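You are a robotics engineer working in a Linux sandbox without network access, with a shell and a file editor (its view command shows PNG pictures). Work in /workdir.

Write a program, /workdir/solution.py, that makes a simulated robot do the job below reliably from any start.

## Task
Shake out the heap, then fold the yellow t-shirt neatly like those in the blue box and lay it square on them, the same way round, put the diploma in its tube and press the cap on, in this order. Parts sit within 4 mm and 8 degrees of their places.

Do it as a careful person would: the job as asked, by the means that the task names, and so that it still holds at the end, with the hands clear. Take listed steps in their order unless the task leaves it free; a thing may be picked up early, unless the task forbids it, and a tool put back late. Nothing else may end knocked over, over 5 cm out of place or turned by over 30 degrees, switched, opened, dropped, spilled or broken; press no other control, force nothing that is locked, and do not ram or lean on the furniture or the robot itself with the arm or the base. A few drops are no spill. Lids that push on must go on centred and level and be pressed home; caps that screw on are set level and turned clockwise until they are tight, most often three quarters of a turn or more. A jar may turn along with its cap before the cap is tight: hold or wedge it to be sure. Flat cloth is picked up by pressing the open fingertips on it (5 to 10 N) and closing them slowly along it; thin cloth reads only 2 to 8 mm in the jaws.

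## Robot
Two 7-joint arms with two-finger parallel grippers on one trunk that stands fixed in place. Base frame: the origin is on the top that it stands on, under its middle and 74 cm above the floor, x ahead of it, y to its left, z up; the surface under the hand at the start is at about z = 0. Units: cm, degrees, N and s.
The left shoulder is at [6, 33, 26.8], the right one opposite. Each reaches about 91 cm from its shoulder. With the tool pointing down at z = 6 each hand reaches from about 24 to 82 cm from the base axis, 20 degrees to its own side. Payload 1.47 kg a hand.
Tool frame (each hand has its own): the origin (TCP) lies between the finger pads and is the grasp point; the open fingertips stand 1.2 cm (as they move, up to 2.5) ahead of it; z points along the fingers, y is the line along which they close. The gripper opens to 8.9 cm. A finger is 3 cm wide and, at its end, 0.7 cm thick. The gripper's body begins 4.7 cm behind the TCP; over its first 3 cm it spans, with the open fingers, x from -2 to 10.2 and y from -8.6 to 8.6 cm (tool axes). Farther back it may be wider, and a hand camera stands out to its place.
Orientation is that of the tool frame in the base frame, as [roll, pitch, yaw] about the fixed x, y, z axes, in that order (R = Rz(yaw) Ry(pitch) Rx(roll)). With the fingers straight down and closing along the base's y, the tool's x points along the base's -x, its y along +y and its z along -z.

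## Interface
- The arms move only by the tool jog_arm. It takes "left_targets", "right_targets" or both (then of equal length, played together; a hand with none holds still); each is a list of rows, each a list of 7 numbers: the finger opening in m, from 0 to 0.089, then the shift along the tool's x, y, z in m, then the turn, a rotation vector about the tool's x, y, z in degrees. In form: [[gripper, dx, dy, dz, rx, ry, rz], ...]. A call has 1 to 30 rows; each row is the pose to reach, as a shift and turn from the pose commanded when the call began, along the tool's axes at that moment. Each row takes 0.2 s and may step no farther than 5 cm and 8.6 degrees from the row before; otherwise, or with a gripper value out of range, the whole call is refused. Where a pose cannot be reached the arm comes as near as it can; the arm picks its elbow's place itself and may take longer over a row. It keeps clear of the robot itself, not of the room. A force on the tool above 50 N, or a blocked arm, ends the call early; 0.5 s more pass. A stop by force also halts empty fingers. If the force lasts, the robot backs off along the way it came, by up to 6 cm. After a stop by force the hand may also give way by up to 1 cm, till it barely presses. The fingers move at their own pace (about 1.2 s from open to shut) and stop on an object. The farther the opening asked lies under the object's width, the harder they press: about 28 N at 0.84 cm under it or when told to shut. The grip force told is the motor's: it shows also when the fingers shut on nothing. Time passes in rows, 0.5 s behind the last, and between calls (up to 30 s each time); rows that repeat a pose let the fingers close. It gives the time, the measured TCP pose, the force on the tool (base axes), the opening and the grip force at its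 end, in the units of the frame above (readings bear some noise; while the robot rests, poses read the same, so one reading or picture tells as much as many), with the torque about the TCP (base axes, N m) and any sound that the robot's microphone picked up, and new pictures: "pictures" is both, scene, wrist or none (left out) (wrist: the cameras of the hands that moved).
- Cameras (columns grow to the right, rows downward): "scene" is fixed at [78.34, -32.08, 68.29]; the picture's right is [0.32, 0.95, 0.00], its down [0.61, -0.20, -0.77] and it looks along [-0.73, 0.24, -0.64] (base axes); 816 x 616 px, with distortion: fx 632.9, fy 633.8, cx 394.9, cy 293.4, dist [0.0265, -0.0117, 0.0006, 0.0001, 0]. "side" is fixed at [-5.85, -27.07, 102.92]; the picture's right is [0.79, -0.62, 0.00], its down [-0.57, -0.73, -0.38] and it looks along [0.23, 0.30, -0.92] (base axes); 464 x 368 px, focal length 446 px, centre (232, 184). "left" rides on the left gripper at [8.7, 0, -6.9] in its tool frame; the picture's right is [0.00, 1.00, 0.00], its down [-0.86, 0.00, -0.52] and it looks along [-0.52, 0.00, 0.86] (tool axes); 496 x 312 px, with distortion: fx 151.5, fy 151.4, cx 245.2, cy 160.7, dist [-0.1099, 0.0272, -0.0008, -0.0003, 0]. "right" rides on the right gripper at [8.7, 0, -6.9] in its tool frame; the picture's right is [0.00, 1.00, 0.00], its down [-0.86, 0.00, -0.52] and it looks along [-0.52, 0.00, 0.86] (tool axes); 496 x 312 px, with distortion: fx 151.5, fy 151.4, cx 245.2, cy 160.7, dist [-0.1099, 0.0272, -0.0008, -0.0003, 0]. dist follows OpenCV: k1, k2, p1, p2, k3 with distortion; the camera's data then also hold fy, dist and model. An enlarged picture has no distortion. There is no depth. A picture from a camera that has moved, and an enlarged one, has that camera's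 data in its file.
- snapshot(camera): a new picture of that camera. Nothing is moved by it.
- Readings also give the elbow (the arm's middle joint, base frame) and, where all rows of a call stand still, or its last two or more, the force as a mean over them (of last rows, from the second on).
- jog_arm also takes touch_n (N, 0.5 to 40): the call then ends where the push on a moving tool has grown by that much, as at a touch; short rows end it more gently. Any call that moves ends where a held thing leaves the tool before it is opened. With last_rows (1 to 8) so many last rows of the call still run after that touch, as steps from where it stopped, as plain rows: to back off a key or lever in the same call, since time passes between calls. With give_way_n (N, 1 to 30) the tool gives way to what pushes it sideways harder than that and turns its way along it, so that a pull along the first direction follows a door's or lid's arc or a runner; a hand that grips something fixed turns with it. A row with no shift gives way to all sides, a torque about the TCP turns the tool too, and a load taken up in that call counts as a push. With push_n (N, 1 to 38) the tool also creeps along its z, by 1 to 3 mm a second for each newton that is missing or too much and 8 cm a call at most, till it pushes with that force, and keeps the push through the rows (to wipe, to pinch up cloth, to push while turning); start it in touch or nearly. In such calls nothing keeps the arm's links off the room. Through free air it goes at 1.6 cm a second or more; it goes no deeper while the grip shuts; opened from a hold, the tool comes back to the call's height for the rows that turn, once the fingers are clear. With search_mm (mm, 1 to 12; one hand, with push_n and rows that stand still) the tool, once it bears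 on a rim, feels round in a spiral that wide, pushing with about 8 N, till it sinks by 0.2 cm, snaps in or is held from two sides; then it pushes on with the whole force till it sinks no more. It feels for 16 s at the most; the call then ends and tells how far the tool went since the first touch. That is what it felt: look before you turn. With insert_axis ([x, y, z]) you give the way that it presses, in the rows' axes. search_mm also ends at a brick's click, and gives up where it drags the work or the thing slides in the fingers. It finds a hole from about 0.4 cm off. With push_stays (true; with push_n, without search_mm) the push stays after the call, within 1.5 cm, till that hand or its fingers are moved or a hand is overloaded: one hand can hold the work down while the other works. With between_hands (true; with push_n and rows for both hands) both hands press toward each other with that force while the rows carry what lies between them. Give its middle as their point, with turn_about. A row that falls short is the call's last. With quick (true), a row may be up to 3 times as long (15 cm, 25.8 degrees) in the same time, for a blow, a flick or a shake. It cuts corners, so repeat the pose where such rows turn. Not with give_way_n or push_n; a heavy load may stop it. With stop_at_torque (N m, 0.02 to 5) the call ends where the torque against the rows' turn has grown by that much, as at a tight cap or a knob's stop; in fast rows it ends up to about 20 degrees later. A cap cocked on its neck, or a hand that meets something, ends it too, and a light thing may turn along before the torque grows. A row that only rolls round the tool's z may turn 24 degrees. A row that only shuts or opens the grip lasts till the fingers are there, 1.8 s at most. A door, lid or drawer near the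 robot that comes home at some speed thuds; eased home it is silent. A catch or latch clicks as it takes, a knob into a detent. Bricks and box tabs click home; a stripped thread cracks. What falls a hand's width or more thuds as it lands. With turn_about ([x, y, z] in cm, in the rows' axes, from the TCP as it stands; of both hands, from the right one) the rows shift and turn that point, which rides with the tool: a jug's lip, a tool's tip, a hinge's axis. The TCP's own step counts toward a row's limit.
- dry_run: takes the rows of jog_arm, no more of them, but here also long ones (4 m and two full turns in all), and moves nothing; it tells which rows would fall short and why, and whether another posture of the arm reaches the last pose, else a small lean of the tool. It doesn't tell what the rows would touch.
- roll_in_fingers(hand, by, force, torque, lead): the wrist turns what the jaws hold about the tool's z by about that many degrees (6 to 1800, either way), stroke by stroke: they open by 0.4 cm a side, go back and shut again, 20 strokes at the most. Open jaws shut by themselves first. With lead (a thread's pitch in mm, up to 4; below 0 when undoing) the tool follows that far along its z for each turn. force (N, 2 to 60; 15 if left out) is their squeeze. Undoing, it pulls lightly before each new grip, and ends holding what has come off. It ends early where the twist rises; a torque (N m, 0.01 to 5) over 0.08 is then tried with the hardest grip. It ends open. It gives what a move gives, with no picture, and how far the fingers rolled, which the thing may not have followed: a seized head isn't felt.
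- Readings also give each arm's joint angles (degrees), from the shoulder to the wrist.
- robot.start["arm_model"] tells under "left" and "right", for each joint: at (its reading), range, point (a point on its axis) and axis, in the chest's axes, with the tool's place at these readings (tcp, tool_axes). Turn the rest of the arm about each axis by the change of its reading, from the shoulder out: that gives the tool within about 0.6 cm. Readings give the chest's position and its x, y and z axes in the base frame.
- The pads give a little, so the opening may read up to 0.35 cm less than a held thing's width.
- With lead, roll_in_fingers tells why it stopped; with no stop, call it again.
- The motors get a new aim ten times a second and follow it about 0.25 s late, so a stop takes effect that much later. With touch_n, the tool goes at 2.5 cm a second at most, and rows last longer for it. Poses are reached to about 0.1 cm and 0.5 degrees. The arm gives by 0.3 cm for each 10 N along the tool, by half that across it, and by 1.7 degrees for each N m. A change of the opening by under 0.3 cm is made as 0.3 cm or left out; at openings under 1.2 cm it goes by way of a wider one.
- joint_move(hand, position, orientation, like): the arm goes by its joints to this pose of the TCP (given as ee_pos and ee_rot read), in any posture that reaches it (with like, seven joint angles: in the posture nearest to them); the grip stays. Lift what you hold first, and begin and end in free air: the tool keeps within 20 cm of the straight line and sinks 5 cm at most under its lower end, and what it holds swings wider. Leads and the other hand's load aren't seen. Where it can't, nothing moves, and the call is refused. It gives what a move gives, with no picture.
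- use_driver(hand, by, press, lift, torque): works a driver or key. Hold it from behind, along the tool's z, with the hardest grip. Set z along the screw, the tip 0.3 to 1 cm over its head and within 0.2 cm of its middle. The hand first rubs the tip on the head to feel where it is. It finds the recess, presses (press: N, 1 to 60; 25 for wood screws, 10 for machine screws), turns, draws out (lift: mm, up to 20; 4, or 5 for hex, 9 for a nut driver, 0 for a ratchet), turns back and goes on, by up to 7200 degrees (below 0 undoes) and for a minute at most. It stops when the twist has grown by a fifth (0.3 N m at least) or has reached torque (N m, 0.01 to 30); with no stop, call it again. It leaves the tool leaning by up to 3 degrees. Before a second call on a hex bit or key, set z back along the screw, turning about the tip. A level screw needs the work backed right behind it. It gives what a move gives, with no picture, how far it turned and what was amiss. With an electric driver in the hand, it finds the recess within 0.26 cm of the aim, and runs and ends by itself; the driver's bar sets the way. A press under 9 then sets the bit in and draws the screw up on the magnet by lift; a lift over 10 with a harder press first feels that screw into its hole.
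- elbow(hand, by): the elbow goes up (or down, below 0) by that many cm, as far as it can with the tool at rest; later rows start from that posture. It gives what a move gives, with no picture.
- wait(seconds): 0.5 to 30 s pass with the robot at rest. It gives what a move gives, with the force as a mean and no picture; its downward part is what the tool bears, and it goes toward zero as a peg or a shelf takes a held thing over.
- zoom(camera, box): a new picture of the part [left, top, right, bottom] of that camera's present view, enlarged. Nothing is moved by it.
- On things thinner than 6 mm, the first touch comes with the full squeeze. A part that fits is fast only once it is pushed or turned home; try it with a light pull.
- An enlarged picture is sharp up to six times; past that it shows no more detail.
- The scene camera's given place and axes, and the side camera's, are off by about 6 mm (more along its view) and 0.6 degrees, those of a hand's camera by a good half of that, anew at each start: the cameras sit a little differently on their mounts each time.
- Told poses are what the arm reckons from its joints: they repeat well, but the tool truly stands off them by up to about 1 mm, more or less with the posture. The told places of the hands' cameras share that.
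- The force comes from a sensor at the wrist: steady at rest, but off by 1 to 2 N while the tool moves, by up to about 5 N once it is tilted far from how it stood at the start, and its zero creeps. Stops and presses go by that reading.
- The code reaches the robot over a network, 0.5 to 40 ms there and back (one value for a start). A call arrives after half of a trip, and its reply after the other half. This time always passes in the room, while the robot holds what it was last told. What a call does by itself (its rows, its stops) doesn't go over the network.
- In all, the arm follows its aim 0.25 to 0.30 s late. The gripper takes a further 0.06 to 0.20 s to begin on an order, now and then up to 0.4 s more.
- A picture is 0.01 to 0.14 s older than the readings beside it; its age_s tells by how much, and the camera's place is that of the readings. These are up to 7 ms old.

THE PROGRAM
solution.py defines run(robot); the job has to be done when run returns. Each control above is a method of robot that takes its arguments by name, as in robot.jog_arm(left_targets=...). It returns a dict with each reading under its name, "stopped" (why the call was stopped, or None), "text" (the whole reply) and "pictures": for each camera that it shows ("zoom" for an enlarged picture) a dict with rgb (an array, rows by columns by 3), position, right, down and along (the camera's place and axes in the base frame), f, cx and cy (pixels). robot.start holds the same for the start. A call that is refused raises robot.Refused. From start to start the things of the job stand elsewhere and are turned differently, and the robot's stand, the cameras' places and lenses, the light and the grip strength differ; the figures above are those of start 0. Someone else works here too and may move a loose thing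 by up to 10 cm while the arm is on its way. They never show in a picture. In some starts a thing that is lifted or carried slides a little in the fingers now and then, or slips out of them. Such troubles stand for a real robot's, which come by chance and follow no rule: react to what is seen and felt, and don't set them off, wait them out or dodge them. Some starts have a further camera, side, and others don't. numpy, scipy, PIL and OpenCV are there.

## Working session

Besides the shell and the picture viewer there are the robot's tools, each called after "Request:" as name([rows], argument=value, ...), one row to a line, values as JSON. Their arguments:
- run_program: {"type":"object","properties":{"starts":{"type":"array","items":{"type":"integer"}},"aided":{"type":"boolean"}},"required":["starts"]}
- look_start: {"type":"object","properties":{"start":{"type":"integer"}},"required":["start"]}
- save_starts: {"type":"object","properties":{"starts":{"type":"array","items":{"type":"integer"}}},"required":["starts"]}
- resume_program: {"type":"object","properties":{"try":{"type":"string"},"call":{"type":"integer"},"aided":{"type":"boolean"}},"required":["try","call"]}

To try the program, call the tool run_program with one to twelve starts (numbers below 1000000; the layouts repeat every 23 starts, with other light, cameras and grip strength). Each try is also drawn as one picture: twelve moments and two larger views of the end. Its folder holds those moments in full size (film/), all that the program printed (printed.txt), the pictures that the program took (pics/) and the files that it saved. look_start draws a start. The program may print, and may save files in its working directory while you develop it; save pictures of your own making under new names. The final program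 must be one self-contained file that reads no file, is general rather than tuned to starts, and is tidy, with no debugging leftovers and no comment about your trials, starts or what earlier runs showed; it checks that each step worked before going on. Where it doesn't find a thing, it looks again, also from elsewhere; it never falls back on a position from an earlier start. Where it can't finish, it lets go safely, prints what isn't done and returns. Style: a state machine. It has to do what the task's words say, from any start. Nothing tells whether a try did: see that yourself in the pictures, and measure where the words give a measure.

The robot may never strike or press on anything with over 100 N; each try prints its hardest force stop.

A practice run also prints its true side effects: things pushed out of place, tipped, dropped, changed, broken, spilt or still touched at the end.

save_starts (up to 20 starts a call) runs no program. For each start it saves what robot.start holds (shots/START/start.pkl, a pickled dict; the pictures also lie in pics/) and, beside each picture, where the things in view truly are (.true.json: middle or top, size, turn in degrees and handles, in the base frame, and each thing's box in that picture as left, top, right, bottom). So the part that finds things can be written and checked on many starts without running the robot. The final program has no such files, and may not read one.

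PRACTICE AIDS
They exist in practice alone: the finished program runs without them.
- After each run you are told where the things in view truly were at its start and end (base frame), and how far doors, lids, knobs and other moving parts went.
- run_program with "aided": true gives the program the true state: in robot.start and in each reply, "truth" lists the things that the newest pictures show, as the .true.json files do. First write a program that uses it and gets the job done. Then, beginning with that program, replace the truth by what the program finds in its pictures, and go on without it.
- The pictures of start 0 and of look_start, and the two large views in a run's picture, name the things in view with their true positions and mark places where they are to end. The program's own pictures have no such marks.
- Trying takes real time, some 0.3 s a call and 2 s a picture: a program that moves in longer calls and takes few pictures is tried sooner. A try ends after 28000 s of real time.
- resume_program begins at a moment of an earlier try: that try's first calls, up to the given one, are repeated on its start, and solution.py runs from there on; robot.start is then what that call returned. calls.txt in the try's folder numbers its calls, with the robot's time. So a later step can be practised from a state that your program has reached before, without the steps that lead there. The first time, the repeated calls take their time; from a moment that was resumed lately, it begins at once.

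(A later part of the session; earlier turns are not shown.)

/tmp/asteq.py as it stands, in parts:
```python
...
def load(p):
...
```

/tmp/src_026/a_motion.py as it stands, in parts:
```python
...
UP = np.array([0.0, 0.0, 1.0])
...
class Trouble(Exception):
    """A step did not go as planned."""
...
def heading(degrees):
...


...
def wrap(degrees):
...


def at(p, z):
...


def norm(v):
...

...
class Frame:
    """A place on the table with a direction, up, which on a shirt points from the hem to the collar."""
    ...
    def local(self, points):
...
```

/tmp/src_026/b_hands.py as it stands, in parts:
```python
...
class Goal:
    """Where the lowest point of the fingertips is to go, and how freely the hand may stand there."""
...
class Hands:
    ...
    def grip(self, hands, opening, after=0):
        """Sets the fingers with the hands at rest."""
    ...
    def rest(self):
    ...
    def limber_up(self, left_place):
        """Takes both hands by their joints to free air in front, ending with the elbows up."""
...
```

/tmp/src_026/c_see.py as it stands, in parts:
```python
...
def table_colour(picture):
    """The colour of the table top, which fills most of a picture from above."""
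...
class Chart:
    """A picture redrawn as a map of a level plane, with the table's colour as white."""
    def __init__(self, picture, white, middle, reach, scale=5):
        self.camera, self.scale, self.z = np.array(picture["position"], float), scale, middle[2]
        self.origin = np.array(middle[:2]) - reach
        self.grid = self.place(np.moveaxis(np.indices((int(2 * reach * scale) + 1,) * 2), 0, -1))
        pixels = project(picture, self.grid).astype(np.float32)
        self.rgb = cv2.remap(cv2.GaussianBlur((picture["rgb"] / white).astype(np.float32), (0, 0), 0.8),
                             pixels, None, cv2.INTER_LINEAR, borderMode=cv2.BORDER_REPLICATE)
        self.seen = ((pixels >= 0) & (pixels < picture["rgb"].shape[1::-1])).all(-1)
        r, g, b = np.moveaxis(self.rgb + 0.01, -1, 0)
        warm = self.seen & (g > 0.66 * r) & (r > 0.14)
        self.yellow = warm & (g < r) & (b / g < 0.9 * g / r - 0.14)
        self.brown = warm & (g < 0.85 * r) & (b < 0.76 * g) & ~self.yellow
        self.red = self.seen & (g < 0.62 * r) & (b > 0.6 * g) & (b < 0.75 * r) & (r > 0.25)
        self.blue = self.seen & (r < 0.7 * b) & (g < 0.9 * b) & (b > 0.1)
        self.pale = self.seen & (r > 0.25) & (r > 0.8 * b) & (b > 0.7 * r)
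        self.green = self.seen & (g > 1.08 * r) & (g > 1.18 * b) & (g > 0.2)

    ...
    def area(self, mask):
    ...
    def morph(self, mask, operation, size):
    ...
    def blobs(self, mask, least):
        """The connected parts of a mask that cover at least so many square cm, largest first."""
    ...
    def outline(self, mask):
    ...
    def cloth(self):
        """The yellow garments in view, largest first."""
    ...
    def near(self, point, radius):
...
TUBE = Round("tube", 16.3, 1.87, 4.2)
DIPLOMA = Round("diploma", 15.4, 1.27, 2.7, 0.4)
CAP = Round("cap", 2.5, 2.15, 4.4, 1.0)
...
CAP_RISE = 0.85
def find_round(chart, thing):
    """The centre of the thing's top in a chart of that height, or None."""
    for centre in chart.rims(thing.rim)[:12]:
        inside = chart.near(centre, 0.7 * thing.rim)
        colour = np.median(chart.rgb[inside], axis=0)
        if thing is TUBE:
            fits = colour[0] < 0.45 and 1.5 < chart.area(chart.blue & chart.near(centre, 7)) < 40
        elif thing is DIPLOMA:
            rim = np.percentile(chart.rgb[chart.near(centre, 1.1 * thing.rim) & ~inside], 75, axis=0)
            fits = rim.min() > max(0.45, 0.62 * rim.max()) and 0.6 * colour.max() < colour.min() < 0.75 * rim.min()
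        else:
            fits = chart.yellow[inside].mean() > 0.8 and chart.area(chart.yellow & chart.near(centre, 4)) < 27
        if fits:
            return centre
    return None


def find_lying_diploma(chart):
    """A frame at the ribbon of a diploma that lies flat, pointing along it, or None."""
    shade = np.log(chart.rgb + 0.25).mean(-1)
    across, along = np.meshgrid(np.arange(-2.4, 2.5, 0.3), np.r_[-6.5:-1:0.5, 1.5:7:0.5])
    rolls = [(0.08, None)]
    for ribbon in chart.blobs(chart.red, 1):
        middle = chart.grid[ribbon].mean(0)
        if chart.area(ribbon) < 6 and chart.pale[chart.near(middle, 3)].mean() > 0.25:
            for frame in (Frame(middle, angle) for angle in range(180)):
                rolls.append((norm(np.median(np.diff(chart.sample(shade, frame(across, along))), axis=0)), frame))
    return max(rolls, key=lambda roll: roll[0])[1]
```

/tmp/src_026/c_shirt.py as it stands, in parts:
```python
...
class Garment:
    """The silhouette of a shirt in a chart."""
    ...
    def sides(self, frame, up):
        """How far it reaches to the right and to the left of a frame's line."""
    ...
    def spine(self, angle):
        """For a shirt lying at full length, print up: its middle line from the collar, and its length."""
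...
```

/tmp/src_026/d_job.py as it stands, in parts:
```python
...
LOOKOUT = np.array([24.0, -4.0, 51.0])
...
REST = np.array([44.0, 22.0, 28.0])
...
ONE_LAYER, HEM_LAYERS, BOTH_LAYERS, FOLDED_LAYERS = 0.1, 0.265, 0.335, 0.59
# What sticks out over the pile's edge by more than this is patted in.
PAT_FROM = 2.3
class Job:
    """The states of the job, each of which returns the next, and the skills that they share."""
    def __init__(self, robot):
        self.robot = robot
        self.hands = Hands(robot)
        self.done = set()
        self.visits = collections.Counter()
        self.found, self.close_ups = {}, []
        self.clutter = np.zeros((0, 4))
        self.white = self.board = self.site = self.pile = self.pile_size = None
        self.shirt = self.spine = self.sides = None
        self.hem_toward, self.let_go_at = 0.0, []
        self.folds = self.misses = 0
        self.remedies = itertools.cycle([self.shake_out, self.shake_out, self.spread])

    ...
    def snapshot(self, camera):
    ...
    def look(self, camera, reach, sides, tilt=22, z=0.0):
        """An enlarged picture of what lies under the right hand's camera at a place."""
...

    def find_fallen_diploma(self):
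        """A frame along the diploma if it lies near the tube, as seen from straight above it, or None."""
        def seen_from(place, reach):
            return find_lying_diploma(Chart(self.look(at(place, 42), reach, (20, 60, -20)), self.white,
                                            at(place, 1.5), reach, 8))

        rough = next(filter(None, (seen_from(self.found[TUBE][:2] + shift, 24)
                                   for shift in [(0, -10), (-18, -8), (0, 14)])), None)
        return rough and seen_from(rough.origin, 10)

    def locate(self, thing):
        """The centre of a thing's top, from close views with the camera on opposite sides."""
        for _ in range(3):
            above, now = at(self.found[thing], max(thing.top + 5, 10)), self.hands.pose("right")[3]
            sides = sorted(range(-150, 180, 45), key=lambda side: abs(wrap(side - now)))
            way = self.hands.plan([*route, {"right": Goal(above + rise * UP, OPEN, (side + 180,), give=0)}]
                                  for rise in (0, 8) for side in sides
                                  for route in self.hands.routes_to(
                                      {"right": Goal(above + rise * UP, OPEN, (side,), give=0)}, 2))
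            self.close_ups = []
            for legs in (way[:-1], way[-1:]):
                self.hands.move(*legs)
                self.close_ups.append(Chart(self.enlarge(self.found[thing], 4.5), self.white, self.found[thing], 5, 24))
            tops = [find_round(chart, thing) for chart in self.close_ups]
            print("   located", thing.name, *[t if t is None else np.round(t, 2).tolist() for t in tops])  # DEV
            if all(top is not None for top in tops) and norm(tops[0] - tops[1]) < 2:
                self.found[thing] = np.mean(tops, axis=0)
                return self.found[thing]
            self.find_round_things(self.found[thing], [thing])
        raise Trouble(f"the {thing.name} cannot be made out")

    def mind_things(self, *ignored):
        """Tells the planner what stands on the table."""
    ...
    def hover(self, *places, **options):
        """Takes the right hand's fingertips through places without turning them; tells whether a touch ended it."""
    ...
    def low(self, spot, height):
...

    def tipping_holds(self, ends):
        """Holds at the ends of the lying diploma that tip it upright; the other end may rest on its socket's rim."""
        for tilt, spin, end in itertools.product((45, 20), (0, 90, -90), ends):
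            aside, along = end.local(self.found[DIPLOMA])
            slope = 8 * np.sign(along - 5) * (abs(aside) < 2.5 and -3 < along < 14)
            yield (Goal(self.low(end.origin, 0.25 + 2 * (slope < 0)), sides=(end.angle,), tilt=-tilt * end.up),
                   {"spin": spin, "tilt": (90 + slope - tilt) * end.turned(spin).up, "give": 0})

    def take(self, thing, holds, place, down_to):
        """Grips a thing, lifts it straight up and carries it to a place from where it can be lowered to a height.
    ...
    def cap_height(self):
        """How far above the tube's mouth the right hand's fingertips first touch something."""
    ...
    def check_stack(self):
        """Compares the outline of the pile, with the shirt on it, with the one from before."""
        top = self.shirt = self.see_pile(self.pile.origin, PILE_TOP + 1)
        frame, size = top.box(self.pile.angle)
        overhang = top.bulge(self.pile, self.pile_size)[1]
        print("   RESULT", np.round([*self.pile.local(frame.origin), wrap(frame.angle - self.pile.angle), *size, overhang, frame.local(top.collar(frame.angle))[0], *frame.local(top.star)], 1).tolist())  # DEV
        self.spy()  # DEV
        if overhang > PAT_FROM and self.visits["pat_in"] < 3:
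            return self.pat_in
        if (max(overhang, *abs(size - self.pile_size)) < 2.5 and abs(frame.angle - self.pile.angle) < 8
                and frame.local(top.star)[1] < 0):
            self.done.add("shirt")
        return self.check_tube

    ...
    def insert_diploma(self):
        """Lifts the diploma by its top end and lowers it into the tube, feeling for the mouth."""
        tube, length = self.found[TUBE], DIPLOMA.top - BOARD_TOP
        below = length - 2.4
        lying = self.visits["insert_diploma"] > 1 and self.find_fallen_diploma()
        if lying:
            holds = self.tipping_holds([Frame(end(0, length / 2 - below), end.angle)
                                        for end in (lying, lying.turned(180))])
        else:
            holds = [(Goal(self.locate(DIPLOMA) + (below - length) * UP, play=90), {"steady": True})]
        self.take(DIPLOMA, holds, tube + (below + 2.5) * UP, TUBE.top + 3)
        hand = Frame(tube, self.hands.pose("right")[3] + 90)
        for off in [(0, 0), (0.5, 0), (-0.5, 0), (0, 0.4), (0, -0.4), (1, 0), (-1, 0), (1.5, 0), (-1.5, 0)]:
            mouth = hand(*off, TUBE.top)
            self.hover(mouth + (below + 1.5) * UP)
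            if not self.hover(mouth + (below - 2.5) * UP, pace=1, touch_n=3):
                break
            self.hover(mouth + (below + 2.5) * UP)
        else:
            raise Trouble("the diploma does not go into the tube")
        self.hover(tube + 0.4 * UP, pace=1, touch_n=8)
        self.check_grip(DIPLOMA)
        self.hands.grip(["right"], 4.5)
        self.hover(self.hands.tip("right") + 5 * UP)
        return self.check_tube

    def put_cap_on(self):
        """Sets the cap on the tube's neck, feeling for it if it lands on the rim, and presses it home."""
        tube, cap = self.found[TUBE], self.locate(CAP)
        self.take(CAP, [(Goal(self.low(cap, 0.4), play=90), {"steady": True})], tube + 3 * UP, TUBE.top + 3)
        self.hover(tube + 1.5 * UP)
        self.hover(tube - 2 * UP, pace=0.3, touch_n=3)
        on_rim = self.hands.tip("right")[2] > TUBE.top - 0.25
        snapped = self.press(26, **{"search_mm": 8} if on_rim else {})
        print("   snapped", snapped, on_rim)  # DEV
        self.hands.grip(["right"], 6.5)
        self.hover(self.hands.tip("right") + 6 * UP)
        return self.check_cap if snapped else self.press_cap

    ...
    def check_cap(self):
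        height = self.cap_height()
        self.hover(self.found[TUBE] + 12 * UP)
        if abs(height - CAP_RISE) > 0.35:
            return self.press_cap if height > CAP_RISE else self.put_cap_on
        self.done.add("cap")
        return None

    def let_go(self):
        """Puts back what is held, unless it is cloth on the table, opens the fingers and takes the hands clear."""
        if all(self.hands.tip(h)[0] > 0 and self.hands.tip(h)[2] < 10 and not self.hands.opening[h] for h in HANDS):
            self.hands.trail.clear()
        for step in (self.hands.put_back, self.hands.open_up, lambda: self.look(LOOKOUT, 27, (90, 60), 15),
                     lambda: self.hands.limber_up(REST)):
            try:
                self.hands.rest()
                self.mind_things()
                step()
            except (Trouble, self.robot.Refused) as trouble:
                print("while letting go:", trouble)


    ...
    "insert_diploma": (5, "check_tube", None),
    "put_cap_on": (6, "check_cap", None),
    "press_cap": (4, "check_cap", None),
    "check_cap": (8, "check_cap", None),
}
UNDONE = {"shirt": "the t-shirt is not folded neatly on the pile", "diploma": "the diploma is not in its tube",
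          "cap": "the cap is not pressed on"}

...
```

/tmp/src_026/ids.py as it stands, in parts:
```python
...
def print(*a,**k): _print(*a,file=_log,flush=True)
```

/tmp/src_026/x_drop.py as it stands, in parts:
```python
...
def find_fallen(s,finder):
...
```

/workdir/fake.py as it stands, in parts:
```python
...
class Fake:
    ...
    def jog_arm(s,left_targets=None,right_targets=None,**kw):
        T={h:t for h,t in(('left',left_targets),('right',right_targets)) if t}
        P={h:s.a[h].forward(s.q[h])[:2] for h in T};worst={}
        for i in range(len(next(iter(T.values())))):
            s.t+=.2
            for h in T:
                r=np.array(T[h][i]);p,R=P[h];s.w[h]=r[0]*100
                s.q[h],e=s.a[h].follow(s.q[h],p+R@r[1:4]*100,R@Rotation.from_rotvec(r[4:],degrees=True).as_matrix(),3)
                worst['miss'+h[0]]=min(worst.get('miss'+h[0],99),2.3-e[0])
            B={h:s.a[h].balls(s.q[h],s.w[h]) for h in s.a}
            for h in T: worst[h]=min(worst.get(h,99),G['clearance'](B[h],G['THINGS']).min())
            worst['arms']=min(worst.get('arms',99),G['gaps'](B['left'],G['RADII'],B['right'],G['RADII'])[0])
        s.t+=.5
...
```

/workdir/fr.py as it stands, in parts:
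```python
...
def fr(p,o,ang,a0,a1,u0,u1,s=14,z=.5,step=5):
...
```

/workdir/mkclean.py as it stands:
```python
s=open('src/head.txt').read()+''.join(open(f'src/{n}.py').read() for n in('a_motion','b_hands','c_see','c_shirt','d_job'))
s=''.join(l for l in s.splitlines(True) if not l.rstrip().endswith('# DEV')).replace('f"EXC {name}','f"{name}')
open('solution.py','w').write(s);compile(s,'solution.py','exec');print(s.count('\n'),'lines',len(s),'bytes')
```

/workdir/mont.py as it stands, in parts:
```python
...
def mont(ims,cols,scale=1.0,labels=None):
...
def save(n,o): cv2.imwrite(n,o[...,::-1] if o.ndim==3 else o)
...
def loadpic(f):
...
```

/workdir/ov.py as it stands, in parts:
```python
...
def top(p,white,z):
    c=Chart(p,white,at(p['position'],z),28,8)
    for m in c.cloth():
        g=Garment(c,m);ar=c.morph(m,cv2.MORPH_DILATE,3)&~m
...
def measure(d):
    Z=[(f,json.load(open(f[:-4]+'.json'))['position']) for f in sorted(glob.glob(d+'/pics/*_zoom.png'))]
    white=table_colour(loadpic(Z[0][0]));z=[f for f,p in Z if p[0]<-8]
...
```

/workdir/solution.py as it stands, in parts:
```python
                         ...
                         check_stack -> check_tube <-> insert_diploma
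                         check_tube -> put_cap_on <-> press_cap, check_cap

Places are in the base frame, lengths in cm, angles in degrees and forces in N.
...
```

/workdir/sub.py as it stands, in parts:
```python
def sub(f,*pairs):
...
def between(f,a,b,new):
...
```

```bash
cd /workdir && python - <<'EOF'
from ov import *
ims=[];lab=[]
d='runs/026_start81';m=measure(d)
Z=[(f,json.load(open(f[:-4]+'.json'))['position']) for f in sorted(glob.glob(d+'/pics/*_zoom.png'))]
for f,p in Z:
    if p[0]<-8: ims.append(cv2.resize(fr(loadpic(f),m['P'].origin,m['P'].angle,-16,16,-19,19,10,5.6),(264,312)));lab.append('81 '+f[-12:-9])
for k,n in((86,8),(90,6)):
    Z=[(f,json.load(open(f[:-4]+'.json'))['position']) for f in sorted(glob.glob(f'runs/026_start{k}/pics/*_zoom.png'))]
    for f in [f for f,p in Z if p[2]>49][2:2+n]:
        ims.append(fr(loadpic(f),np.array([22,0,0.]),90,-22,22,-26,26,6,.6));lab.append(f'{k} '+f[-12:-9])
save('v/a.png',mont(ims,6,1,lab))
EOF
cat > t_strip.py <<'EOF'
# the strip before stacking against the result on the pile
from ov import *
np.set_printoptions(suppress=True,precision=1,linewidth=170)
for d in sorted(glob.glob('runs/02[2456]*')):
    Z=[(f,json.load(open(f[:-4]+'.json'))['position']) for f in sorted(glob.glob(d+'/pics/*_zoom.png'))]
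    w=table_colour(loadpic(Z[0][0]));i=next((i for i,(f,p) in enumerate(Z) if p[0]<-8),None);m=measure(d)
    if not m: continue
    o=[]
    for f,_ in Z[i-2:i]:
        p=loadpic(f);c=Chart(p,w,at(p['position'],.6),35);g=[Garment(c,k) for k in c.cloth() if c.grid[k][:,0].mean()>-5][0]
        s,L=g.spine(92)
        if s is None: o.append(None);continue
        S=np.array([g.sides(s,-x) for x in(7,14,21,28,L-5)]);o.append((S,L,s.local(g.star)[0]))
    if None in o: continue
    print(d[5:].replace('start',''),'far0',np.median(o[0][0][:,0]).round(1),'far',o[1][0][:,0],'near',o[1][0][:,1],'L %.1f star %.1f'%o[1][1:],'| dsize',m['size'],'over %.1f out %.1f col %.1f'%(max(*m['left'],*m['right'],*m['ends']),m['out'],m['collar']))
EOF
python t_strip.py
```

```text
022_46 far0 8.1 far [9.1 8.8 8.5 8.4 8.2] near [7.5 7.3 7.6 8.  8.2] L 41.3 star -0.5 | dsize [2.2 1. ] over 2.6 out 1.1 col -0.3
022_47 far0 7.6 far [7.  7.4 7.8 8.  8.2] near [8.1 7.8 7.9 8.1 8.2] L 42.4 star -0.5 | dsize [-0.   1.9] over 1.3 out 0.9 col 1.4
022_48 far0 7.0 far [7.8 7.8 7.9 8.  7.9] near [8.3 7.9 7.8 7.7 7.9] L 43.2 star -0.1 | dsize [0.8 1.4] over 1.9 out 1.2 col -0.5
022_49 far0 7.0 far [8.  8.1 8.1 8.1 8.2] near [8.5 8.  8.2 8.3 8.2] L 43.5 star -0.4 | dsize [1.8 1.9] over 2.3 out 1.4 col 0.7
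022_50 far0 7.1 far [7.6 7.4 7.3 7.4 7.9] near [8.2 7.8 7.7 7.6 7.7] L 43.8 star -0.2 | dsize [-0.   1.4] over 1.1 out 1.0 col 0.2
022_51 far0 7.4 far [7.6 7.4 7.4 7.8 8.2] near [8.6 8.2 8.2 8.4 8.2] L 43.4 star -0.7 | dsize [0.1 1.5] over 1.1 out 0.8 col -0.2
022_52 far0 6.6 far [7.  7.3 7.8 8.  8.5] near [9.  8.5 8.6 8.5 8.5] L 43.9 star 0.0 | dsize [0.6 1.2] over 1.8 out 0.6 col -0.6
022_53 far0 8.3 far [8.8 8.5 8.5 8.3 8.1] near [7.2 7.3 7.7 7.9 8.1] L 44.0 star -0.3 | dsize [0.3 1. ] over 1.1 out 0.8 col -0.1
022_58 far0 8.3 far [8.3 8.2 8.3 8.3 8.4] near [8.  7.8 8.  8.1 8.3] L 43.5 star -1.2 | dsize [0.7 1.1] over 2.5 out 1.3 col -1.2
022_60 far0 8.7 far [9.6 8.5 8.1 7.9 7.8] near [6.7 6.6 7.  7.3 8.1] L 42.8 star -0.7 | dsize [-0.   1.3] over 1.1 out 0.9 col -1.1
022_67 far0 7.1 far [8.3 8.2 8.  8.  8. ] near [8.9 8.7 8.5 8.2 8. ] L 43.3 star 0.5 | dsize [0.6 1.3] over 1.8 out 1.0 col -0.2
022_68 far0 6.9 far [9.2 8.6 8.3 7.9 8.4] near [7.8 7.7 7.9 8.1 8. ] L 42.7 star 0.3 | dsize [1.1 1.7] over 2.1 out 1.1 col -0.9
024_20 far0 7.3 far [6.9 7.3 7.6 7.7 7.8] near [8.9 8.5 8.2 8.1 7.8] L 43.2 star -0.7 | dsize [-0.1  0.8] over 1.2 out 0.9 col 1.0
024_22 far0 7.6 far [8.4 8.3 8.1 8.  7.8] near [7.8 7.4 7.4 7.6 8. ] L 43.4 star 0.1 | dsize [-0.1  0.9] over 1.0 out 0.7 col -0.6
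024_23 far0 7.6 far [8.2 8.2 8.3 8.5 8.7] near [8.3 8.1 8.2 8.4 8.8] L 44.0 star -0.3 | dsize [0.7 1.3] over 1.1 out 0.6 col -0.3
024_25 far0 7.6 far [7.4 7.7 8.  8.3 8.4] near [9.2 8.7 8.6 8.5 8.6] L 44.2 star 0.3 | dsize [0.6 1.3] over 1.9 out 0.7 col 1.1
024_26 far0 7.0 far [7.5 7.4 7.3 7.5 8. ] near [7.8 7.5 7.6 7.8 7.9] L 43.0 star 0.1 | dsize [1.  1.8] over 2.7 out 1.6 col 2.1
024_32 far0 7.3 far [7.6 7.7 7.8 8.  8.1] near [8.2 7.8 7.9 8.1 8.2] L 42.5 star -0.5 | dsize [0.5 1.1] over 1.2 out 0.5 col 0.7
024_35 far0 7.2 far [7.4 7.3 7.5 7.6 8.1] near [7.7 7.5 7.7 7.8 8.2] L 42.9 star -0.1 | dsize [-0.3  1.1] over 0.9 out 0.6 col 0.6
024_37 far0 7.2 far [7.4 7.6 7.8 7.9 8. ] near [9.  8.3 8.3 8.1 8. ] L 42.9 star -0.1 | dsize [0.5 1.1] over 1.0 out 0.4 col 0.6
024_38 far0 6.9 far [7.7 7.8 7.7 8.  8. ] near [8.1 7.6 7.5 7.6 8. ] L 43.3 star 0.2 | dsize [-0.   1.1] over 1.0 out 0.7 col 0.2
024_39 far0 8.1 far [8.7 8.4 8.6 8.2 7.9] near [7.5 7.4 7.8 7.8 7.8] L 42.5 star -1.5 | dsize [0.4 1.3] over 1.3 out 0.7 col -1.7
025_69 far0 7.4 far [8.5 8.6 8.5 8.4 8.1] near [7.6 7.7 8.  8.2 8.2] L 43.0 star -0.1 | dsize [1.2 1.5] over 1.7 out 0.8 col -0.6
025_70 far0 7.5 far [7.4 7.4 7.6 7.8 8.2] near [8.4 7.8 7.8 7.8 7.9] L 43.0 star 0.1 | dsize [0.8 1.2] over 1.7 out 1.2 col 0.0
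025_71 far0 7.4 far [7.8 7.9 8.3 8.2 8. ] near [8.3 7.9 7.9 8.  8. ] L 43.1 star -0.0 | dsize [1.3 1. ] over 1.8 out 1.2 col 1.2
025_72 far0 7.0 far [7.7 7.8 7.8 7.8 8.5] near [8.5 8.1 8.4 8.5 8.4] L 43.6 star 0.2 | dsize [-0.2  1.5] over 1.8 out 0.5 col 0.6
025_73 far0 7.2 far [7.3 7.5 7.6 8.  8.3] near [7.9 7.5 8.  8.3 8.2] L 43.0 star -0.4 | dsize [-0.2  1.3] over 1.0 out 0.4 col 0.1
025_74 far0 7.4 far [7.3 7.5 7.5 7.6 7.8] near [8.4 8.  7.8 7.8 7.9] L 43.3 star -0.7 | dsize [0.1 1.6] over 1.2 out 0.8 col 0.1
025_75 far0 7.7 far [8.1 8.1 8.3 8.2 8.2] near [7.9 7.8 8.1 8.2 8.2] L 43.7 star -0.7 | dsize [0.5 0.5] over 1.2 out 0.7 col -0.7
025_76 far0 7.8 far [8.1 8.2 8.3 8.2 8.3] near [7.8 7.6 7.8 8.1 8.2] L 44.1 star -0.4 | dsize [0.8 1.1] over 1.3 out 1.0 col 1.7
025_77 far0 7.1 far [9.5 7.7 7.8 8.1 8.1] near [7.4 7.5 7.8 8.2 7.9] L 43.1 star 0.4 | dsize [-0.3  1.1] over 1.4 out 0.6 col 1.2
025_78 far0 7.5 far [7.3 7.5 8.  8.3 8.1] near [8.3 8.  8.  8.3 8.1] L 43.6 star -0.1 | dsize [0.2 1.3] over 1.5 out 1.0 col 0.4
025_79 far0 7.5 far [8.  8.2 8.1 7.9 7.4] near [8.1 7.8 7.6 7.5 7.7] L 42.0 star 0.2 | dsize [-0.   1.4] over 1.0 out 0.7 col -0.3
025_80 far0 6.8 far [6.9 6.6 6.6 6.8 7.2] near [8.3 7.8 7.7 7.4 7.1] L 42.2 star 0.4 | dsize [-0.3  1.6] over 1.4 out 0.5 col 1.6
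026_81 far0 8.2 far [9.6 8.9 8.6 8.5 7.5] near [7.  7.5 7.6 7.8 7.7] L 42.6 star -1.5 | dsize [1.6 3.4] over 2.3 out 1.5 col -2.2
026_82 far0 8.3 far [7.9 7.7 7.7 8.  8.4] near [7.6 7.6 7.8 8.2 8.2] L 43.6 star -0.6 | dsize [-0.3  0.6] over 0.8 out 0.7 col -0.6
026_83 far0 7.5 far [7.4 7.8 7.8 8.  8.2] near [8.4 8.3 8.2 8.2 8.2] L 43.2 star -0.6 | dsize [0.3 0.6] over 1.6 out 0.7 col 1.2
026_84 far0 8.2 far [8.4 8.5 8.7 8.7 8.4] near [7.7 7.5 7.9 8.3 8.4] L 43.5 star -0.5 | dsize [0.3 1.4] over 1.0 out 0.8 col -0.7
026_85 far0 7.7 far [8.  8.3 8.4 8.4 8.6] near [8.2 8.1 8.3 8.4 8.7] L 43.7 star 0.1 | dsize [0.5 1.2] over 1.5 out 0.4 col 0.2
026_86 far0 7.5 far [7.9 7.6 7.4 7.6 8.1] near [7.3 7.3 7.6 7.8 8. ] L 42.9 star -0.4 | dsize [0.2 1.5] over 1.4 out 0.7 col 0.2
026_87 far0 7.6 far [8.3 8.5 8.4 8.4 8.2] near [8.1 7.9 7.8 7.8 8.2] L 43.5 star 0.0 | dsize [-0.2  1.2] over 1.5 out 0.7 col 0.5
026_88 far0 8.0 far [7.9 8.1 8.1 8.3 8.3] near [7.5 7.3 7.5 7.9 8.4] L 43.2 star -0.6 | dsize [0.  1.5] over 1.1 out 0.7 col 0.3
026_89 far0 7.9 far [7.8 8.  8.1 8.2 8.5] near [8.  8.  8.1 8.3 8.4] L 42.3 star -0.3 | dsize [0.7 0.5] over 1.0 out 0.6 col -0.1
026_90 far0 8.5 far [8.7 8.5 8.2 7.9 7.9] near [6.5 7.1 7.5 7.8 8. ] L 43.7 star -1.1 | dsize [0.2 1.7] over 2.3 out 0.8 col -0.9
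026_91 far0 7.8 far [7.4 7.9 8.2 8.4 8.3] near [9.2 8.6 8.4 8.3 8.2] L 43.8 star -0.7 | dsize [0.  1.4] over 1.1 out 0.4 col -0.7
026_92 far0 7.7 far [8.1 8.2 8.5 8.4 8.3] near [7.8 7.3 7.6 7.9 8.3] L 43.9 star -0.5 | dsize [1.  1.4] over 1.5 out 0.8 col -1.1
```

View /workdir/v/a.png

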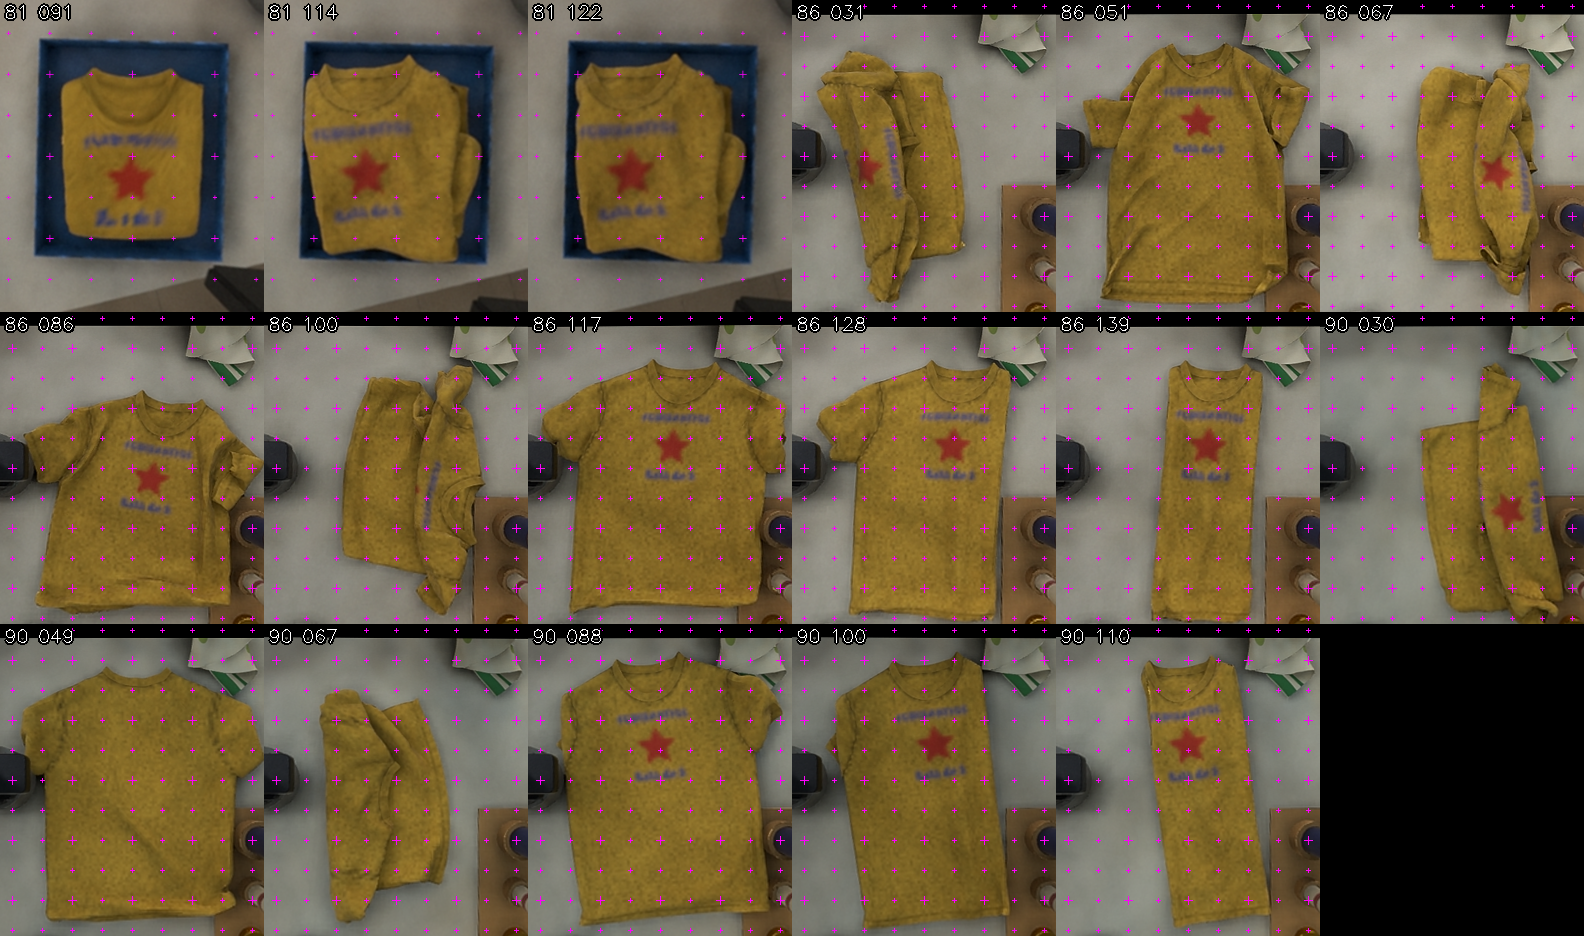

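```bash
cd /workdir && python - <<'EOF'
from sub import *
sub('src/c_see.py',
('''            fits = chart.yellow[inside].mean() > 0.8 and chart.area(chart.yellow & chart.near(centre, 4)) < 27
''','''            fits = chart.golden[inside].mean() > 0.8 and chart.area(chart.yellow & chart.near(centre, 4)) < 27
'''),
('''        self.brown = warm''','''        self.golden = self.yellow | self.seen & (g > 0.5 * r) & (b < 0.33 * g)
        self.brown = warm'''),
('''def find_lying_diploma(chart):''','''def shows_hollow(chart):
    """Whether a close view of the cap shows its inner wall, which is redder than the rest."""
    red, green, _ = chart.rgb[chart.near(find_round(chart, CAP), 0.8 * CAP.rim)].T
    return np.ptp(np.percentile(green / (red + 0.01), [10, 90])) > 0.09


def find_loose_cap(chart):
    """A frame at the top of the cap however it lies, pointing along its narrowest way, or None."""
    for mask in chart.blobs(ndimage.binary_fill_holes(chart.morph(chart.golden, cv2.MORPH_OPEN, 0.6)), 4):
        if chart.area(mask) < 27 and chart.area(chart.yellow & chart.near(chart.grid[mask].mean(0), 7)) < 32:
            middle, (first, second), angle = cv2.minAreaRect(chart.outline(mask)[:, :2].astype(np.float32))
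            on_side = min(first, second) < 0.72 * max(first, second)
            return Frame(at(middle, CAP.width if on_side else CAP.top), angle + 90 * (first > second))
    return None


def find_lying_diploma(chart):'''))
between('src/d_job.py','    def find_fallen_diploma(self):','    def locate(self, thing):','''    def find_fallen(self, thing, finder):
        """The frame that a finder gives for a thing that may have fallen, seen from straight above it, or None."""
        def seen_from(place, reach):
            picture = self.look(at(place, 42), reach, (20, 60, -20))
            return finder(Chart(picture, self.white, at(place, 1.5), reach, 8))

        for shift in [(0, 0), (-18, 2), (0, 24), (-18, 24)]:
            rough = seen_from(self.found[thing][:2] + shift, 24)
            if rough:
                return seen_from(rough.origin, 10)
        return None

''')
sub('src/d_job.py',
('self.find_fallen_diploma()','self.find_fallen(DIPLOMA, find_lying_diploma)'),
('''        if overhang > PAT_FROM and self.visits["pat_in"] < 3:''','''        if max(overhang, *(size - self.pile_size)) > PAT_FROM and self.visits["pat_in"] < 3:'''),
('''# What sticks out over the pile's edge by more than this is patted in.''','''# A shirt that exceeds the pile's edge or its size by more than this is patted in.'''),
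('''        self.shirt = self.spine = self.sides = None
''','''        self.shirt = self.spine = self.sides = None
        self.tipping_ways = ()
'''),
('''        tube, cap = self.found[TUBE], self.locate(CAP)
''','''        tube, cap = self.found[TUBE], self.locate(CAP)
        if all(map(shows_hollow, self.close_ups)):
            self.tipping_ways = (110, 0, 70, 150, -40, -170, -85, -130)
            return self.turn_cap
'''),
('''            return self.press_cap if height > CAP_RISE else self.put_cap_on
        self.done.add("cap")
        return None
''','''            return self.press_cap if height > CAP_RISE else self.seek_cap
        self.done.add("cap")
        return None

    def seek_cap(self):
        """Looks for a cap that is not on the tube; one that was stood on its side has its mouth a known way."""
        cap, place = self.find_fallen(CAP, find_loose_cap), self.turning_place()
        if cap is None:
            raise Trouble("the cap is not in sight")
        self.found[CAP] = at(cap.origin, CAP.top)
        if cap.origin[2] == CAP.top:
            return self.put_cap_on
        mouth = place.angle + wrap(2 * (cap.angle - place.angle)) / 2
        self.tipping_ways = (mouth,) if norm(cap.origin - place.origin) < 8 else (mouth, mouth + 180)
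        return self.turn_cap

    def turn_cap(self):
        """Gives a cap that lies on its back or its side a quarter turn, and sets it down on the free table."""
        place, cap = self.turning_place(), self.found[CAP]
        holds = [(Goal(self.low(cap + 0.7 * heading(way), 0.25), sides=(way,), tilt=-50 * heading(way)),
                  {"sides": (place.angle,), "tilt": 40 * place.up, "give": 0}) for way in self.tipping_ways]
        self.take(CAP, holds, place(0, 0, 8 if norm(cap - place.origin) < 8 else 20), 0.3)
        self.found[CAP] = place(0, 0, CAP.top)
        self.hover(place(0, 0, 3))
        self.hover(place(0, 0, 1.1), pace=0.5, touch_n=3)
        self.hands.grip(["right"], 6.5)
        self.hover(place(0, 0, 12))
        return self.seek_cap
'''),
('''    def tipping_holds(self, ends):''','''    def turning_place(self):
        """Where the shirt has left the table free for the cap, and the way that the arm tips it best there."""
        return Frame(self.site(9, 4), self.site.angle - 90)

    def tipping_holds(self, ends):'''),
('''    "put_cap_on": (6, "check_cap", None),''','''    "put_cap_on": (7, "check_cap", None),'''),
('''    "check_cap": (8, "check_cap", None),
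''','''    "check_cap": (8, "check_cap", None),
    "seek_cap": (9, "seek_cap", None),
    "turn_cap": (6, "seek_cap", None),
'''))
sub('src/head.txt',('''                         check_tube -> put_cap_on <-> press_cap, check_cap
''','''                         check_tube -> put_cap_on <-> press_cap, check_cap, seek_cap, turn_cap
'''))
EOF
cat > t_open3.py <<'EOF'
from t_open import *
D=pickle.load(open('/tmp/caps.pkl','rb'))
op=set([*range(214,220),*range(226,232),*range(242,248),*range(300,306)]);g=[]
for i,(f,w,m) in enumerate(D):
    c=Chart(loadpic(f),w,m,5,24);t=find_round(c,CAP)
    if t is None: print(i,'not found');continue
    if i in op: g.append(c.golden[c.near(t,1.5)].mean())
    if shows_hollow(c)!=(i in op): print(i,'hollow' if i not in op else 'MISSED')
print(np.round(g,2))
# every view from 42-44 cm
ims=[];lab=[];n=0;bad=0
for d in sorted(glob.glob('runs/02[3-6]*')):
    Z=sorted(glob.glob(d+'/pics/*_zoom.png'),key=lambda f:int(os.path.basename(f).split('_')[0]));w=table_colour(loadpic(Z[0]));k=0
    for f in Z:
        j=json.load(open(f[:-4]+'.json'))
        if not(41<j['position'][2]<45 and j['position'][0]>0) or k>5: continue
        k+=1;p=loadpic(f);close=p['f']>450;c=Chart(p,w,at(p['position'],1.5),10 if close else 24,8);F=find_loose_cap(c);n+=1
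        if F is None:
            if not close: print('none',f[5:],p['position'].round())
            continue
        if close and norm((F.origin-p['position'])[:2])<2.5 or norm(F.origin[:2]-[41,-26.9])>2.5:
            c=Chart(p,w,at(F.origin,1.5),4,12);im=np.clip(c.rgb*170,0,255).astype(np.uint8);e=c.golden^c.morph(c.golden,cv2.MORPH_ERODE,.2);im[e]=(0,0,255)
            ims.append(im);lab.append(('C' if close else 'w')+('s%d'%F.angle if F.origin[2]>3 else ''))
print(n);save('v/a.png',mont(ims,16,1,lab))
EOF
python t_open3.py
```

```text
11 hollow
[1. 1. 1. 1. 1. 1. 1. 1. 1. 1. 1. 1. 1. 1. 1. 1. 1. 1. 1. 1. 1. 1. 1. 1.]
none 024_start22/pics/162_zoom.png [41.  4. 43.]
none 024_start23/pics/161_zoom.png [41.  4. 42.]
none 024_start35/pics/157_zoom.png [ 41. -20.  43.]
none 024_start38/pics/161_zoom.png [ 41. -20.  43.]
97
```

View /workdir/v/a.png

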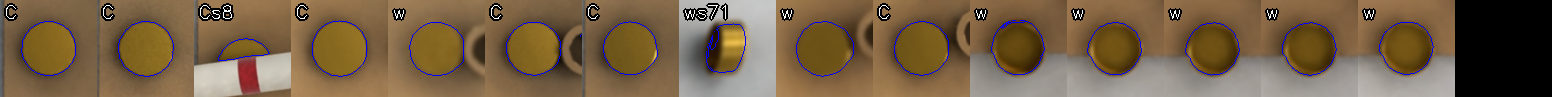

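```bash
cd /workdir && sed -i "s/glob.glob('runs\/02\[3-6\]\*')/[f'runs\/024_start{k}' for k in (20,23,32,37)]/; s/ or k>5//; s/^for i,(f,w,m) in enumerate(D)/for i,(f,w,m) in enumerate([])/" t_open3.py && python t_open3.py; python mkclean.py; cat > t_turn2.py <<'EOF'
import sys,time
part=int(sys.argv[1]);sys.argv=sys.argv[:1];exec(open('fake.py').read())
import cv2
globals().update({k:G[k] for k in('Goal','heading','at','Frame','Trouble','TUBE','CAP','DIPLOMA','REST','UP','frames','clearance','Job','LOOKOUT','norm')})
rng=np.random.default_rng(part)
class F(Fake):
    def reply(s,extra=''):
        d=Fake.reply(s,extra)
        if abs(d['right_width']-3.4)<.01: d['right_width']=4.36
        if extra and extra!='ELBOW' and min(float(x.split('=')[1]) for x in extra.split())<.5: print('     ',extra)
        return d
    def jog_arm(s,**k): G['THINGS']=j.hands.things;return Fake.jog_arm(s,**k)
Job.enlarge=lambda s,m,r:m
G['Chart']=lambda p,w,m,r,sc=0:(m,r)
T={}
G['find_round']=lambda c,t:at(T['p'],2.5)
G['shows_hollow']=lambda c:T['s']=='back'
G['find_loose_cap']=lambda c:Frame(at(T['p'],4.4 if T['s']=='side' else 2.5),T['a']) if np.abs(c[0][:2]-T['p'][:2]).max()<c[1]-2 else None
for n in range(12):
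    j=Job(F(int(rng.integers(23))));j.site=Frame(np.array([rng.uniform(21,24),rng.uniform(-3,1),0]),rng.choice([90,93,96]));j.board=np.float32([(35.5,-31),(46.5,-31),(46.5,-5),(35.5,-5)])
    j.found={TUBE:np.array([41,-9.9,16.3]),DIPLOMA:np.array([41,-18.4,4.6]),CAP:np.array([41,-26.9,2.5])};j.mind_things()
    while True:
        p=np.r_[[41,-22]+rng.normal(0,6,2),0]
        if norm(p[:2]-[41,-18.4])>4.3 and norm(p[:2]-[41,-9.9])>5: break
    T.update(p=p,s='back' if n%3 else 'side',a=rng.uniform(0,180));o=[T['s'],p[:2].round(1),round(T['a'])];t0=time.time()
    j.hands.limber_up(REST);j.look(LOOKOUT,27,(90,60),15);j.cap_height();j.hover(j.found[TUBE]+12*UP);st=j.seek_cap
    try:
        while st.__name__ in('seek_cap','turn_cap','put_cap_on'):
            nm=st.__name__;st=st()
            if nm=='turn_cap': T.update(p=j.turning_place().origin+np.r_[rng.normal(0,.7,2),0],s={'back':'side','side':'up'}[T['s']],a=j.turning_place().angle+rng.normal(0,5));o.append(T['s'])
        o.append('OK')
    except Trouble as e: o+=['FAIL',nm,e]
    print(*o,'sim %.0f cpu %.0f'%(j.robot.t,time.time()-t0))
EOF
export OMP_NUM_THREADS=1 OPENBLAS_NUM_THREADS=1; python t_turn2.py 0 > /tmp/o1.txt 2>&1 & python t_turn2.py 1 > /tmp/o2.txt 2>&1; wait; cat /tmp/o1.txt /tmp/o2.txt
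```

```text
[]
none 024_start23/pics/161_zoom.png [41.  4. 42.]
65
1654 lines 87228 bytes
      !!right=-0.1
      !!right=-0.1
side [ 41.6 -25.2] 164 up OK sim 68 cpu 2
      !!right=-0.1
      !!right=-0.1
back [ 27.  -23.3] 131 side up OK sim 94 cpu 1
      !!right=-0.1
      !!right=-0.1
back [ 46.4 -21.4] 179 side up OK sim 90 cpu 1
side [ 37.1 -22.8] 168 FAIL turn_cap no clear way for the arms sim 21 cpu 1
      !!right=-0.1
      !!right=-0.1
back [ 49.1 -17.3] 70 side up OK sim 89 cpu 4
      !!right=-0.1
      !!right=-0.1
back [ 33.3 -19.6] 81 side up OK sim 87 cpu 2
      !!right=-0.1
      !!right=-0.1
side [ 50.5 -14.1] 66 up OK sim 67 cpu 2
      !!right=-0.1
      !!right=-0.1
back [ 33.1 -26. ] 83 side up OK sim 92 cpu 2
      !!right=-0.1
      !!right=-0.1
back [ 48.8 -26.5] 174 side up OK sim 89 cpu 1
side [ 32.6 -19. ] 166 FAIL turn_cap no clear way for the arms sim 21 cpu 1
      !!right=-0.1
      !!right=-0.1
back [ 33.3 -26.3] 132 side up OK sim 92 cpu 2
      !!right=-0.1
      !!right=-0.1
back [ 45.4 -16.9] 77 side up OK sim 97 cpu 5
      !!right=-0.1
      !!right=-0.1
side [ 33.2 -16.6] 76 up OK sim 65 cpu 2
      !!right=-0.1
      !!right=-0.1
back [ 36.6 -23. ] 55 side up OK sim 89 cpu 1
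      !!right=-0.1
      !!right=-0.1
back [ 24.7 -33.3] 97 side up OK sim 93 cpu 1
      !!right=-0.1
      !!right=-0.1
side [ 37.9 -31.9] 11 up OK sim 67 cpu 1
      !!right=-0.1
      !!right=-0.1
back [ 46.3 -20.1] 34 side up OK sim 90 cpu 4
      !!right=-0.1
      !!right=-0.1
back [ 42.6 -27.9] 150 side up OK sim 91 cpu 1
      !!right=-0.1
      !!right=-0.1
side [ 45.5 -20.5] 121 up OK sim 63 cpu 1
      !!right=-0.1
      !!right=-0.1
back [ 31.2 -29.2] 11 side up OK sim 87 cpu 1
      !!right=-0.1
      !!right=-0.1
back [ 47.3 -35.5] 114 side up OK sim 92 cpu 1
      !!right=-0.1
      !!right=-0.1
side [ 35.7 -31.1] 44 up OK sim 67 cpu 1
      !!right=-0.1
      !!right=-0.1
back [ 41.1 -26.3] 120 side up OK sim 89 cpu 1
      !!right=-0.1
      !!right=-0.1
back [ 44.5 -27. ] 56 side up OK sim 89 cpu 1
```

View /workdir/v/a.png

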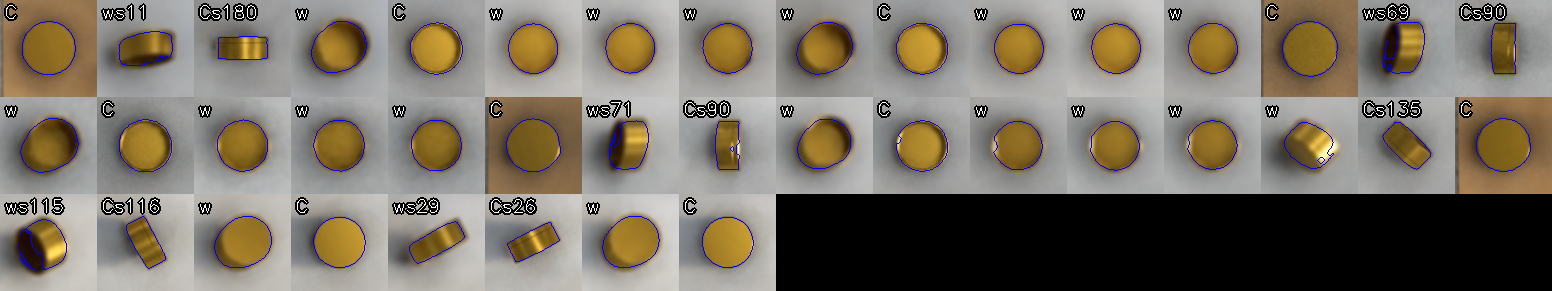

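```bash
cd /workdir && python - <<'EOF'
from sub import *
sub('src/c_see.py',('ndimage.binary_fill_holes(chart.morph(chart.golden, cv2.MORPH_OPEN, 0.6)), 4)','chart.morph(chart.morph(chart.golden, cv2.MORPH_OPEN, 0.6), cv2.MORPH_CLOSE, 1.8), 4)'))
between('src/d_job.py','    def turn_cap(self):','    def let_go(self):','''    def turn_cap(self):
        """Gives a cap on its back or its side a quarter turn on the free table; from a tight spot it is only fetched."""
        place, cap = self.turning_place(), self.found[CAP]
        shares, height = ((1,), 8) if norm(cap - place.origin) < 8 else ((1, 0), 20)
        holds = [(Goal(self.low(cap + 0.7 * share * heading(way), 0.25), sides=(way,), tilt=-50 * share * heading(way)),
                  {"sides": (place.angle,), "tilt": 40 * share * place.up, "give": 0})
                 for share in shares for way in self.tipping_ways]
        self.take(CAP, holds, place(0, 0, height), 0.3)
        self.found[CAP] = place(0, 0, CAP.top)
        self.hover(place(0, 0, 3))
        self.hover(place(0, 0, 0.6), pace=0.3, touch_n=3)
        self.hands.grip(["right"], 6.5)
        self.hover(place(0, 0, 12))
        return self.seek_cap

''')
EOF
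python mkclean.py; awk 'length>120' solution.py
export OMP_NUM_THREADS=1 OPENBLAS_NUM_THREADS=1; python t_turn2.py 0 > /tmp/o1.txt 2>&1 & python t_turn2.py 2 > /tmp/o2.txt 2>&1; wait; cat /tmp/o1.txt /tmp/o2.txt | grep -v 'right=-0.1'
cat > src/x_cap.py <<'EOF'
def _truth(s,name):
    for cam in('right','scene'):
        for t in s.robot.snapshot(camera=cam).get('truth',[]):
            if name in t['name']: print('   truth',t['name'],t['centre'],t['yaw'],t['tilt']);return t
def assess(s): return s.check_tube
_put,_seek=Job.put_cap_on,Job.seek_cap
def put_cap_on(s):
    if s.visits['put_cap_on']>1: return _put(s)
    k=_K[0];s.locate(CAP);s.tipping_ways=(110,0,70);place=s.turning_place()
    turns,x,y,z,spin=[(2,46.2,-25.4,1.2,0),(2,41,-25,4,0),(2,34.5,-21,1,0),(2,47,-27,5,0),(1,41,-27,1,0),(1,36,-23.5,1,-10),(1,42,-26,8,60),(1,33,-26,5,90),(1,44,-25,14,30),(2,49.5,-17,.6,0)][k]
    s.turn_cap()
    if turns==2: _seek(s);s.turn_cap()
    _seek(s);_truth(s,'cap')
    s.take(CAP,[(Goal(s.low(s.found[CAP],.3),sides=(place.angle,)),{"spin":spin,"give":0})],np.array([x,y,21.]),z)
    s.hover(np.array([x,y,z]),pace=2);s.hands.grip(['right'],6);s.hover(np.array([x,y,21.]));s.found[CAP]=np.array([41,-26.9,2.5])
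    raise Trouble('FORCED upset')
def seek_cap(s):
    r=_seek(s);print('   sought',s.found[CAP].round(1).tolist(),r.__name__,s.tipping_ways[:2]);_truth(s,'cap');return r
Job.assess,Job.put_cap_on,Job.seek_cap=assess,put_cap_on,seek_cap
Job.spy=lambda s:None
_keep0=_keep
def _keep(job,name):
    _keep0(job,name)
    if job.hands.last['clock']>400 or time.time()-_T0>1500: raise RuntimeError('DEV end')
ORDER[:]=[20,21,22,23,25,26,32,33,35,37]
EOF
sh mk.sh d_job dev2 x_cap; python -c "import ast;ast.parse(open('solution.py').read())"
```

```text
1656 lines 87357 bytes
        """Gives a cap on its back or its side a quarter turn on the free table; from a tight spot it is only fetched."""
side [ 41.6 -25.2] 164 up OK sim 69 cpu 4
back [ 27.  -23.3] 131 side up OK sim 96 cpu 1
back [ 46.4 -21.4] 179 side up OK sim 91 cpu 1
side [ 37.1 -22.8] 168 FAIL turn_cap no clear way for the arms sim 21 cpu 4
back [ 49.1 -17.3] 70 side up OK sim 91 cpu 4
back [ 33.3 -19.6] 81 side up OK sim 89 cpu 2
side [ 50.5 -14.1] 66 up OK sim 68 cpu 2
back [ 33.1 -26. ] 83 side up OK sim 93 cpu 2
back [ 48.8 -26.5] 174 side up OK sim 91 cpu 1
side [ 32.6 -19. ] 166 up OK sim 58 cpu 1
back [ 27.5 -19.7] 129 side up OK sim 94 cpu 1
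back [ 45.7 -16.9] 47 side up OK sim 99 cpu 6
side [ 26.4 -11.2] 131 up OK sim 66 cpu 1
back [ 39.  -26.8] 76 side up OK sim 91 cpu 1
back [ 34.9 -17.3] 85 side up OK sim 90 cpu 9
side [ 34.2 -24.5] 161 up OK sim 58 cpu 0
back [ 48.9 -33.2] 7 side up OK sim 91 cpu 1
back [ 36.4 -18.1] 33 side up OK sim 92 cpu 12
side [ 40.9 -26.5] 111 up OK sim 64 cpu 1
back [ 39.3 -26.1] 141 side up OK sim 92 cpu 1
back [ 41.9 -27. ] 94 side up OK sim 93 cpu 1
side [ 42.9 -24.7] 12 FAIL turn_cap no clear way for the arms sim 20 cpu 3
back [ 43.1 -33.8] 143 side up OK sim 92 cpu 1
back [ 45.8 -26. ] 143 side up OK sim 92 cpu 1
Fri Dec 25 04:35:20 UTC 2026
```

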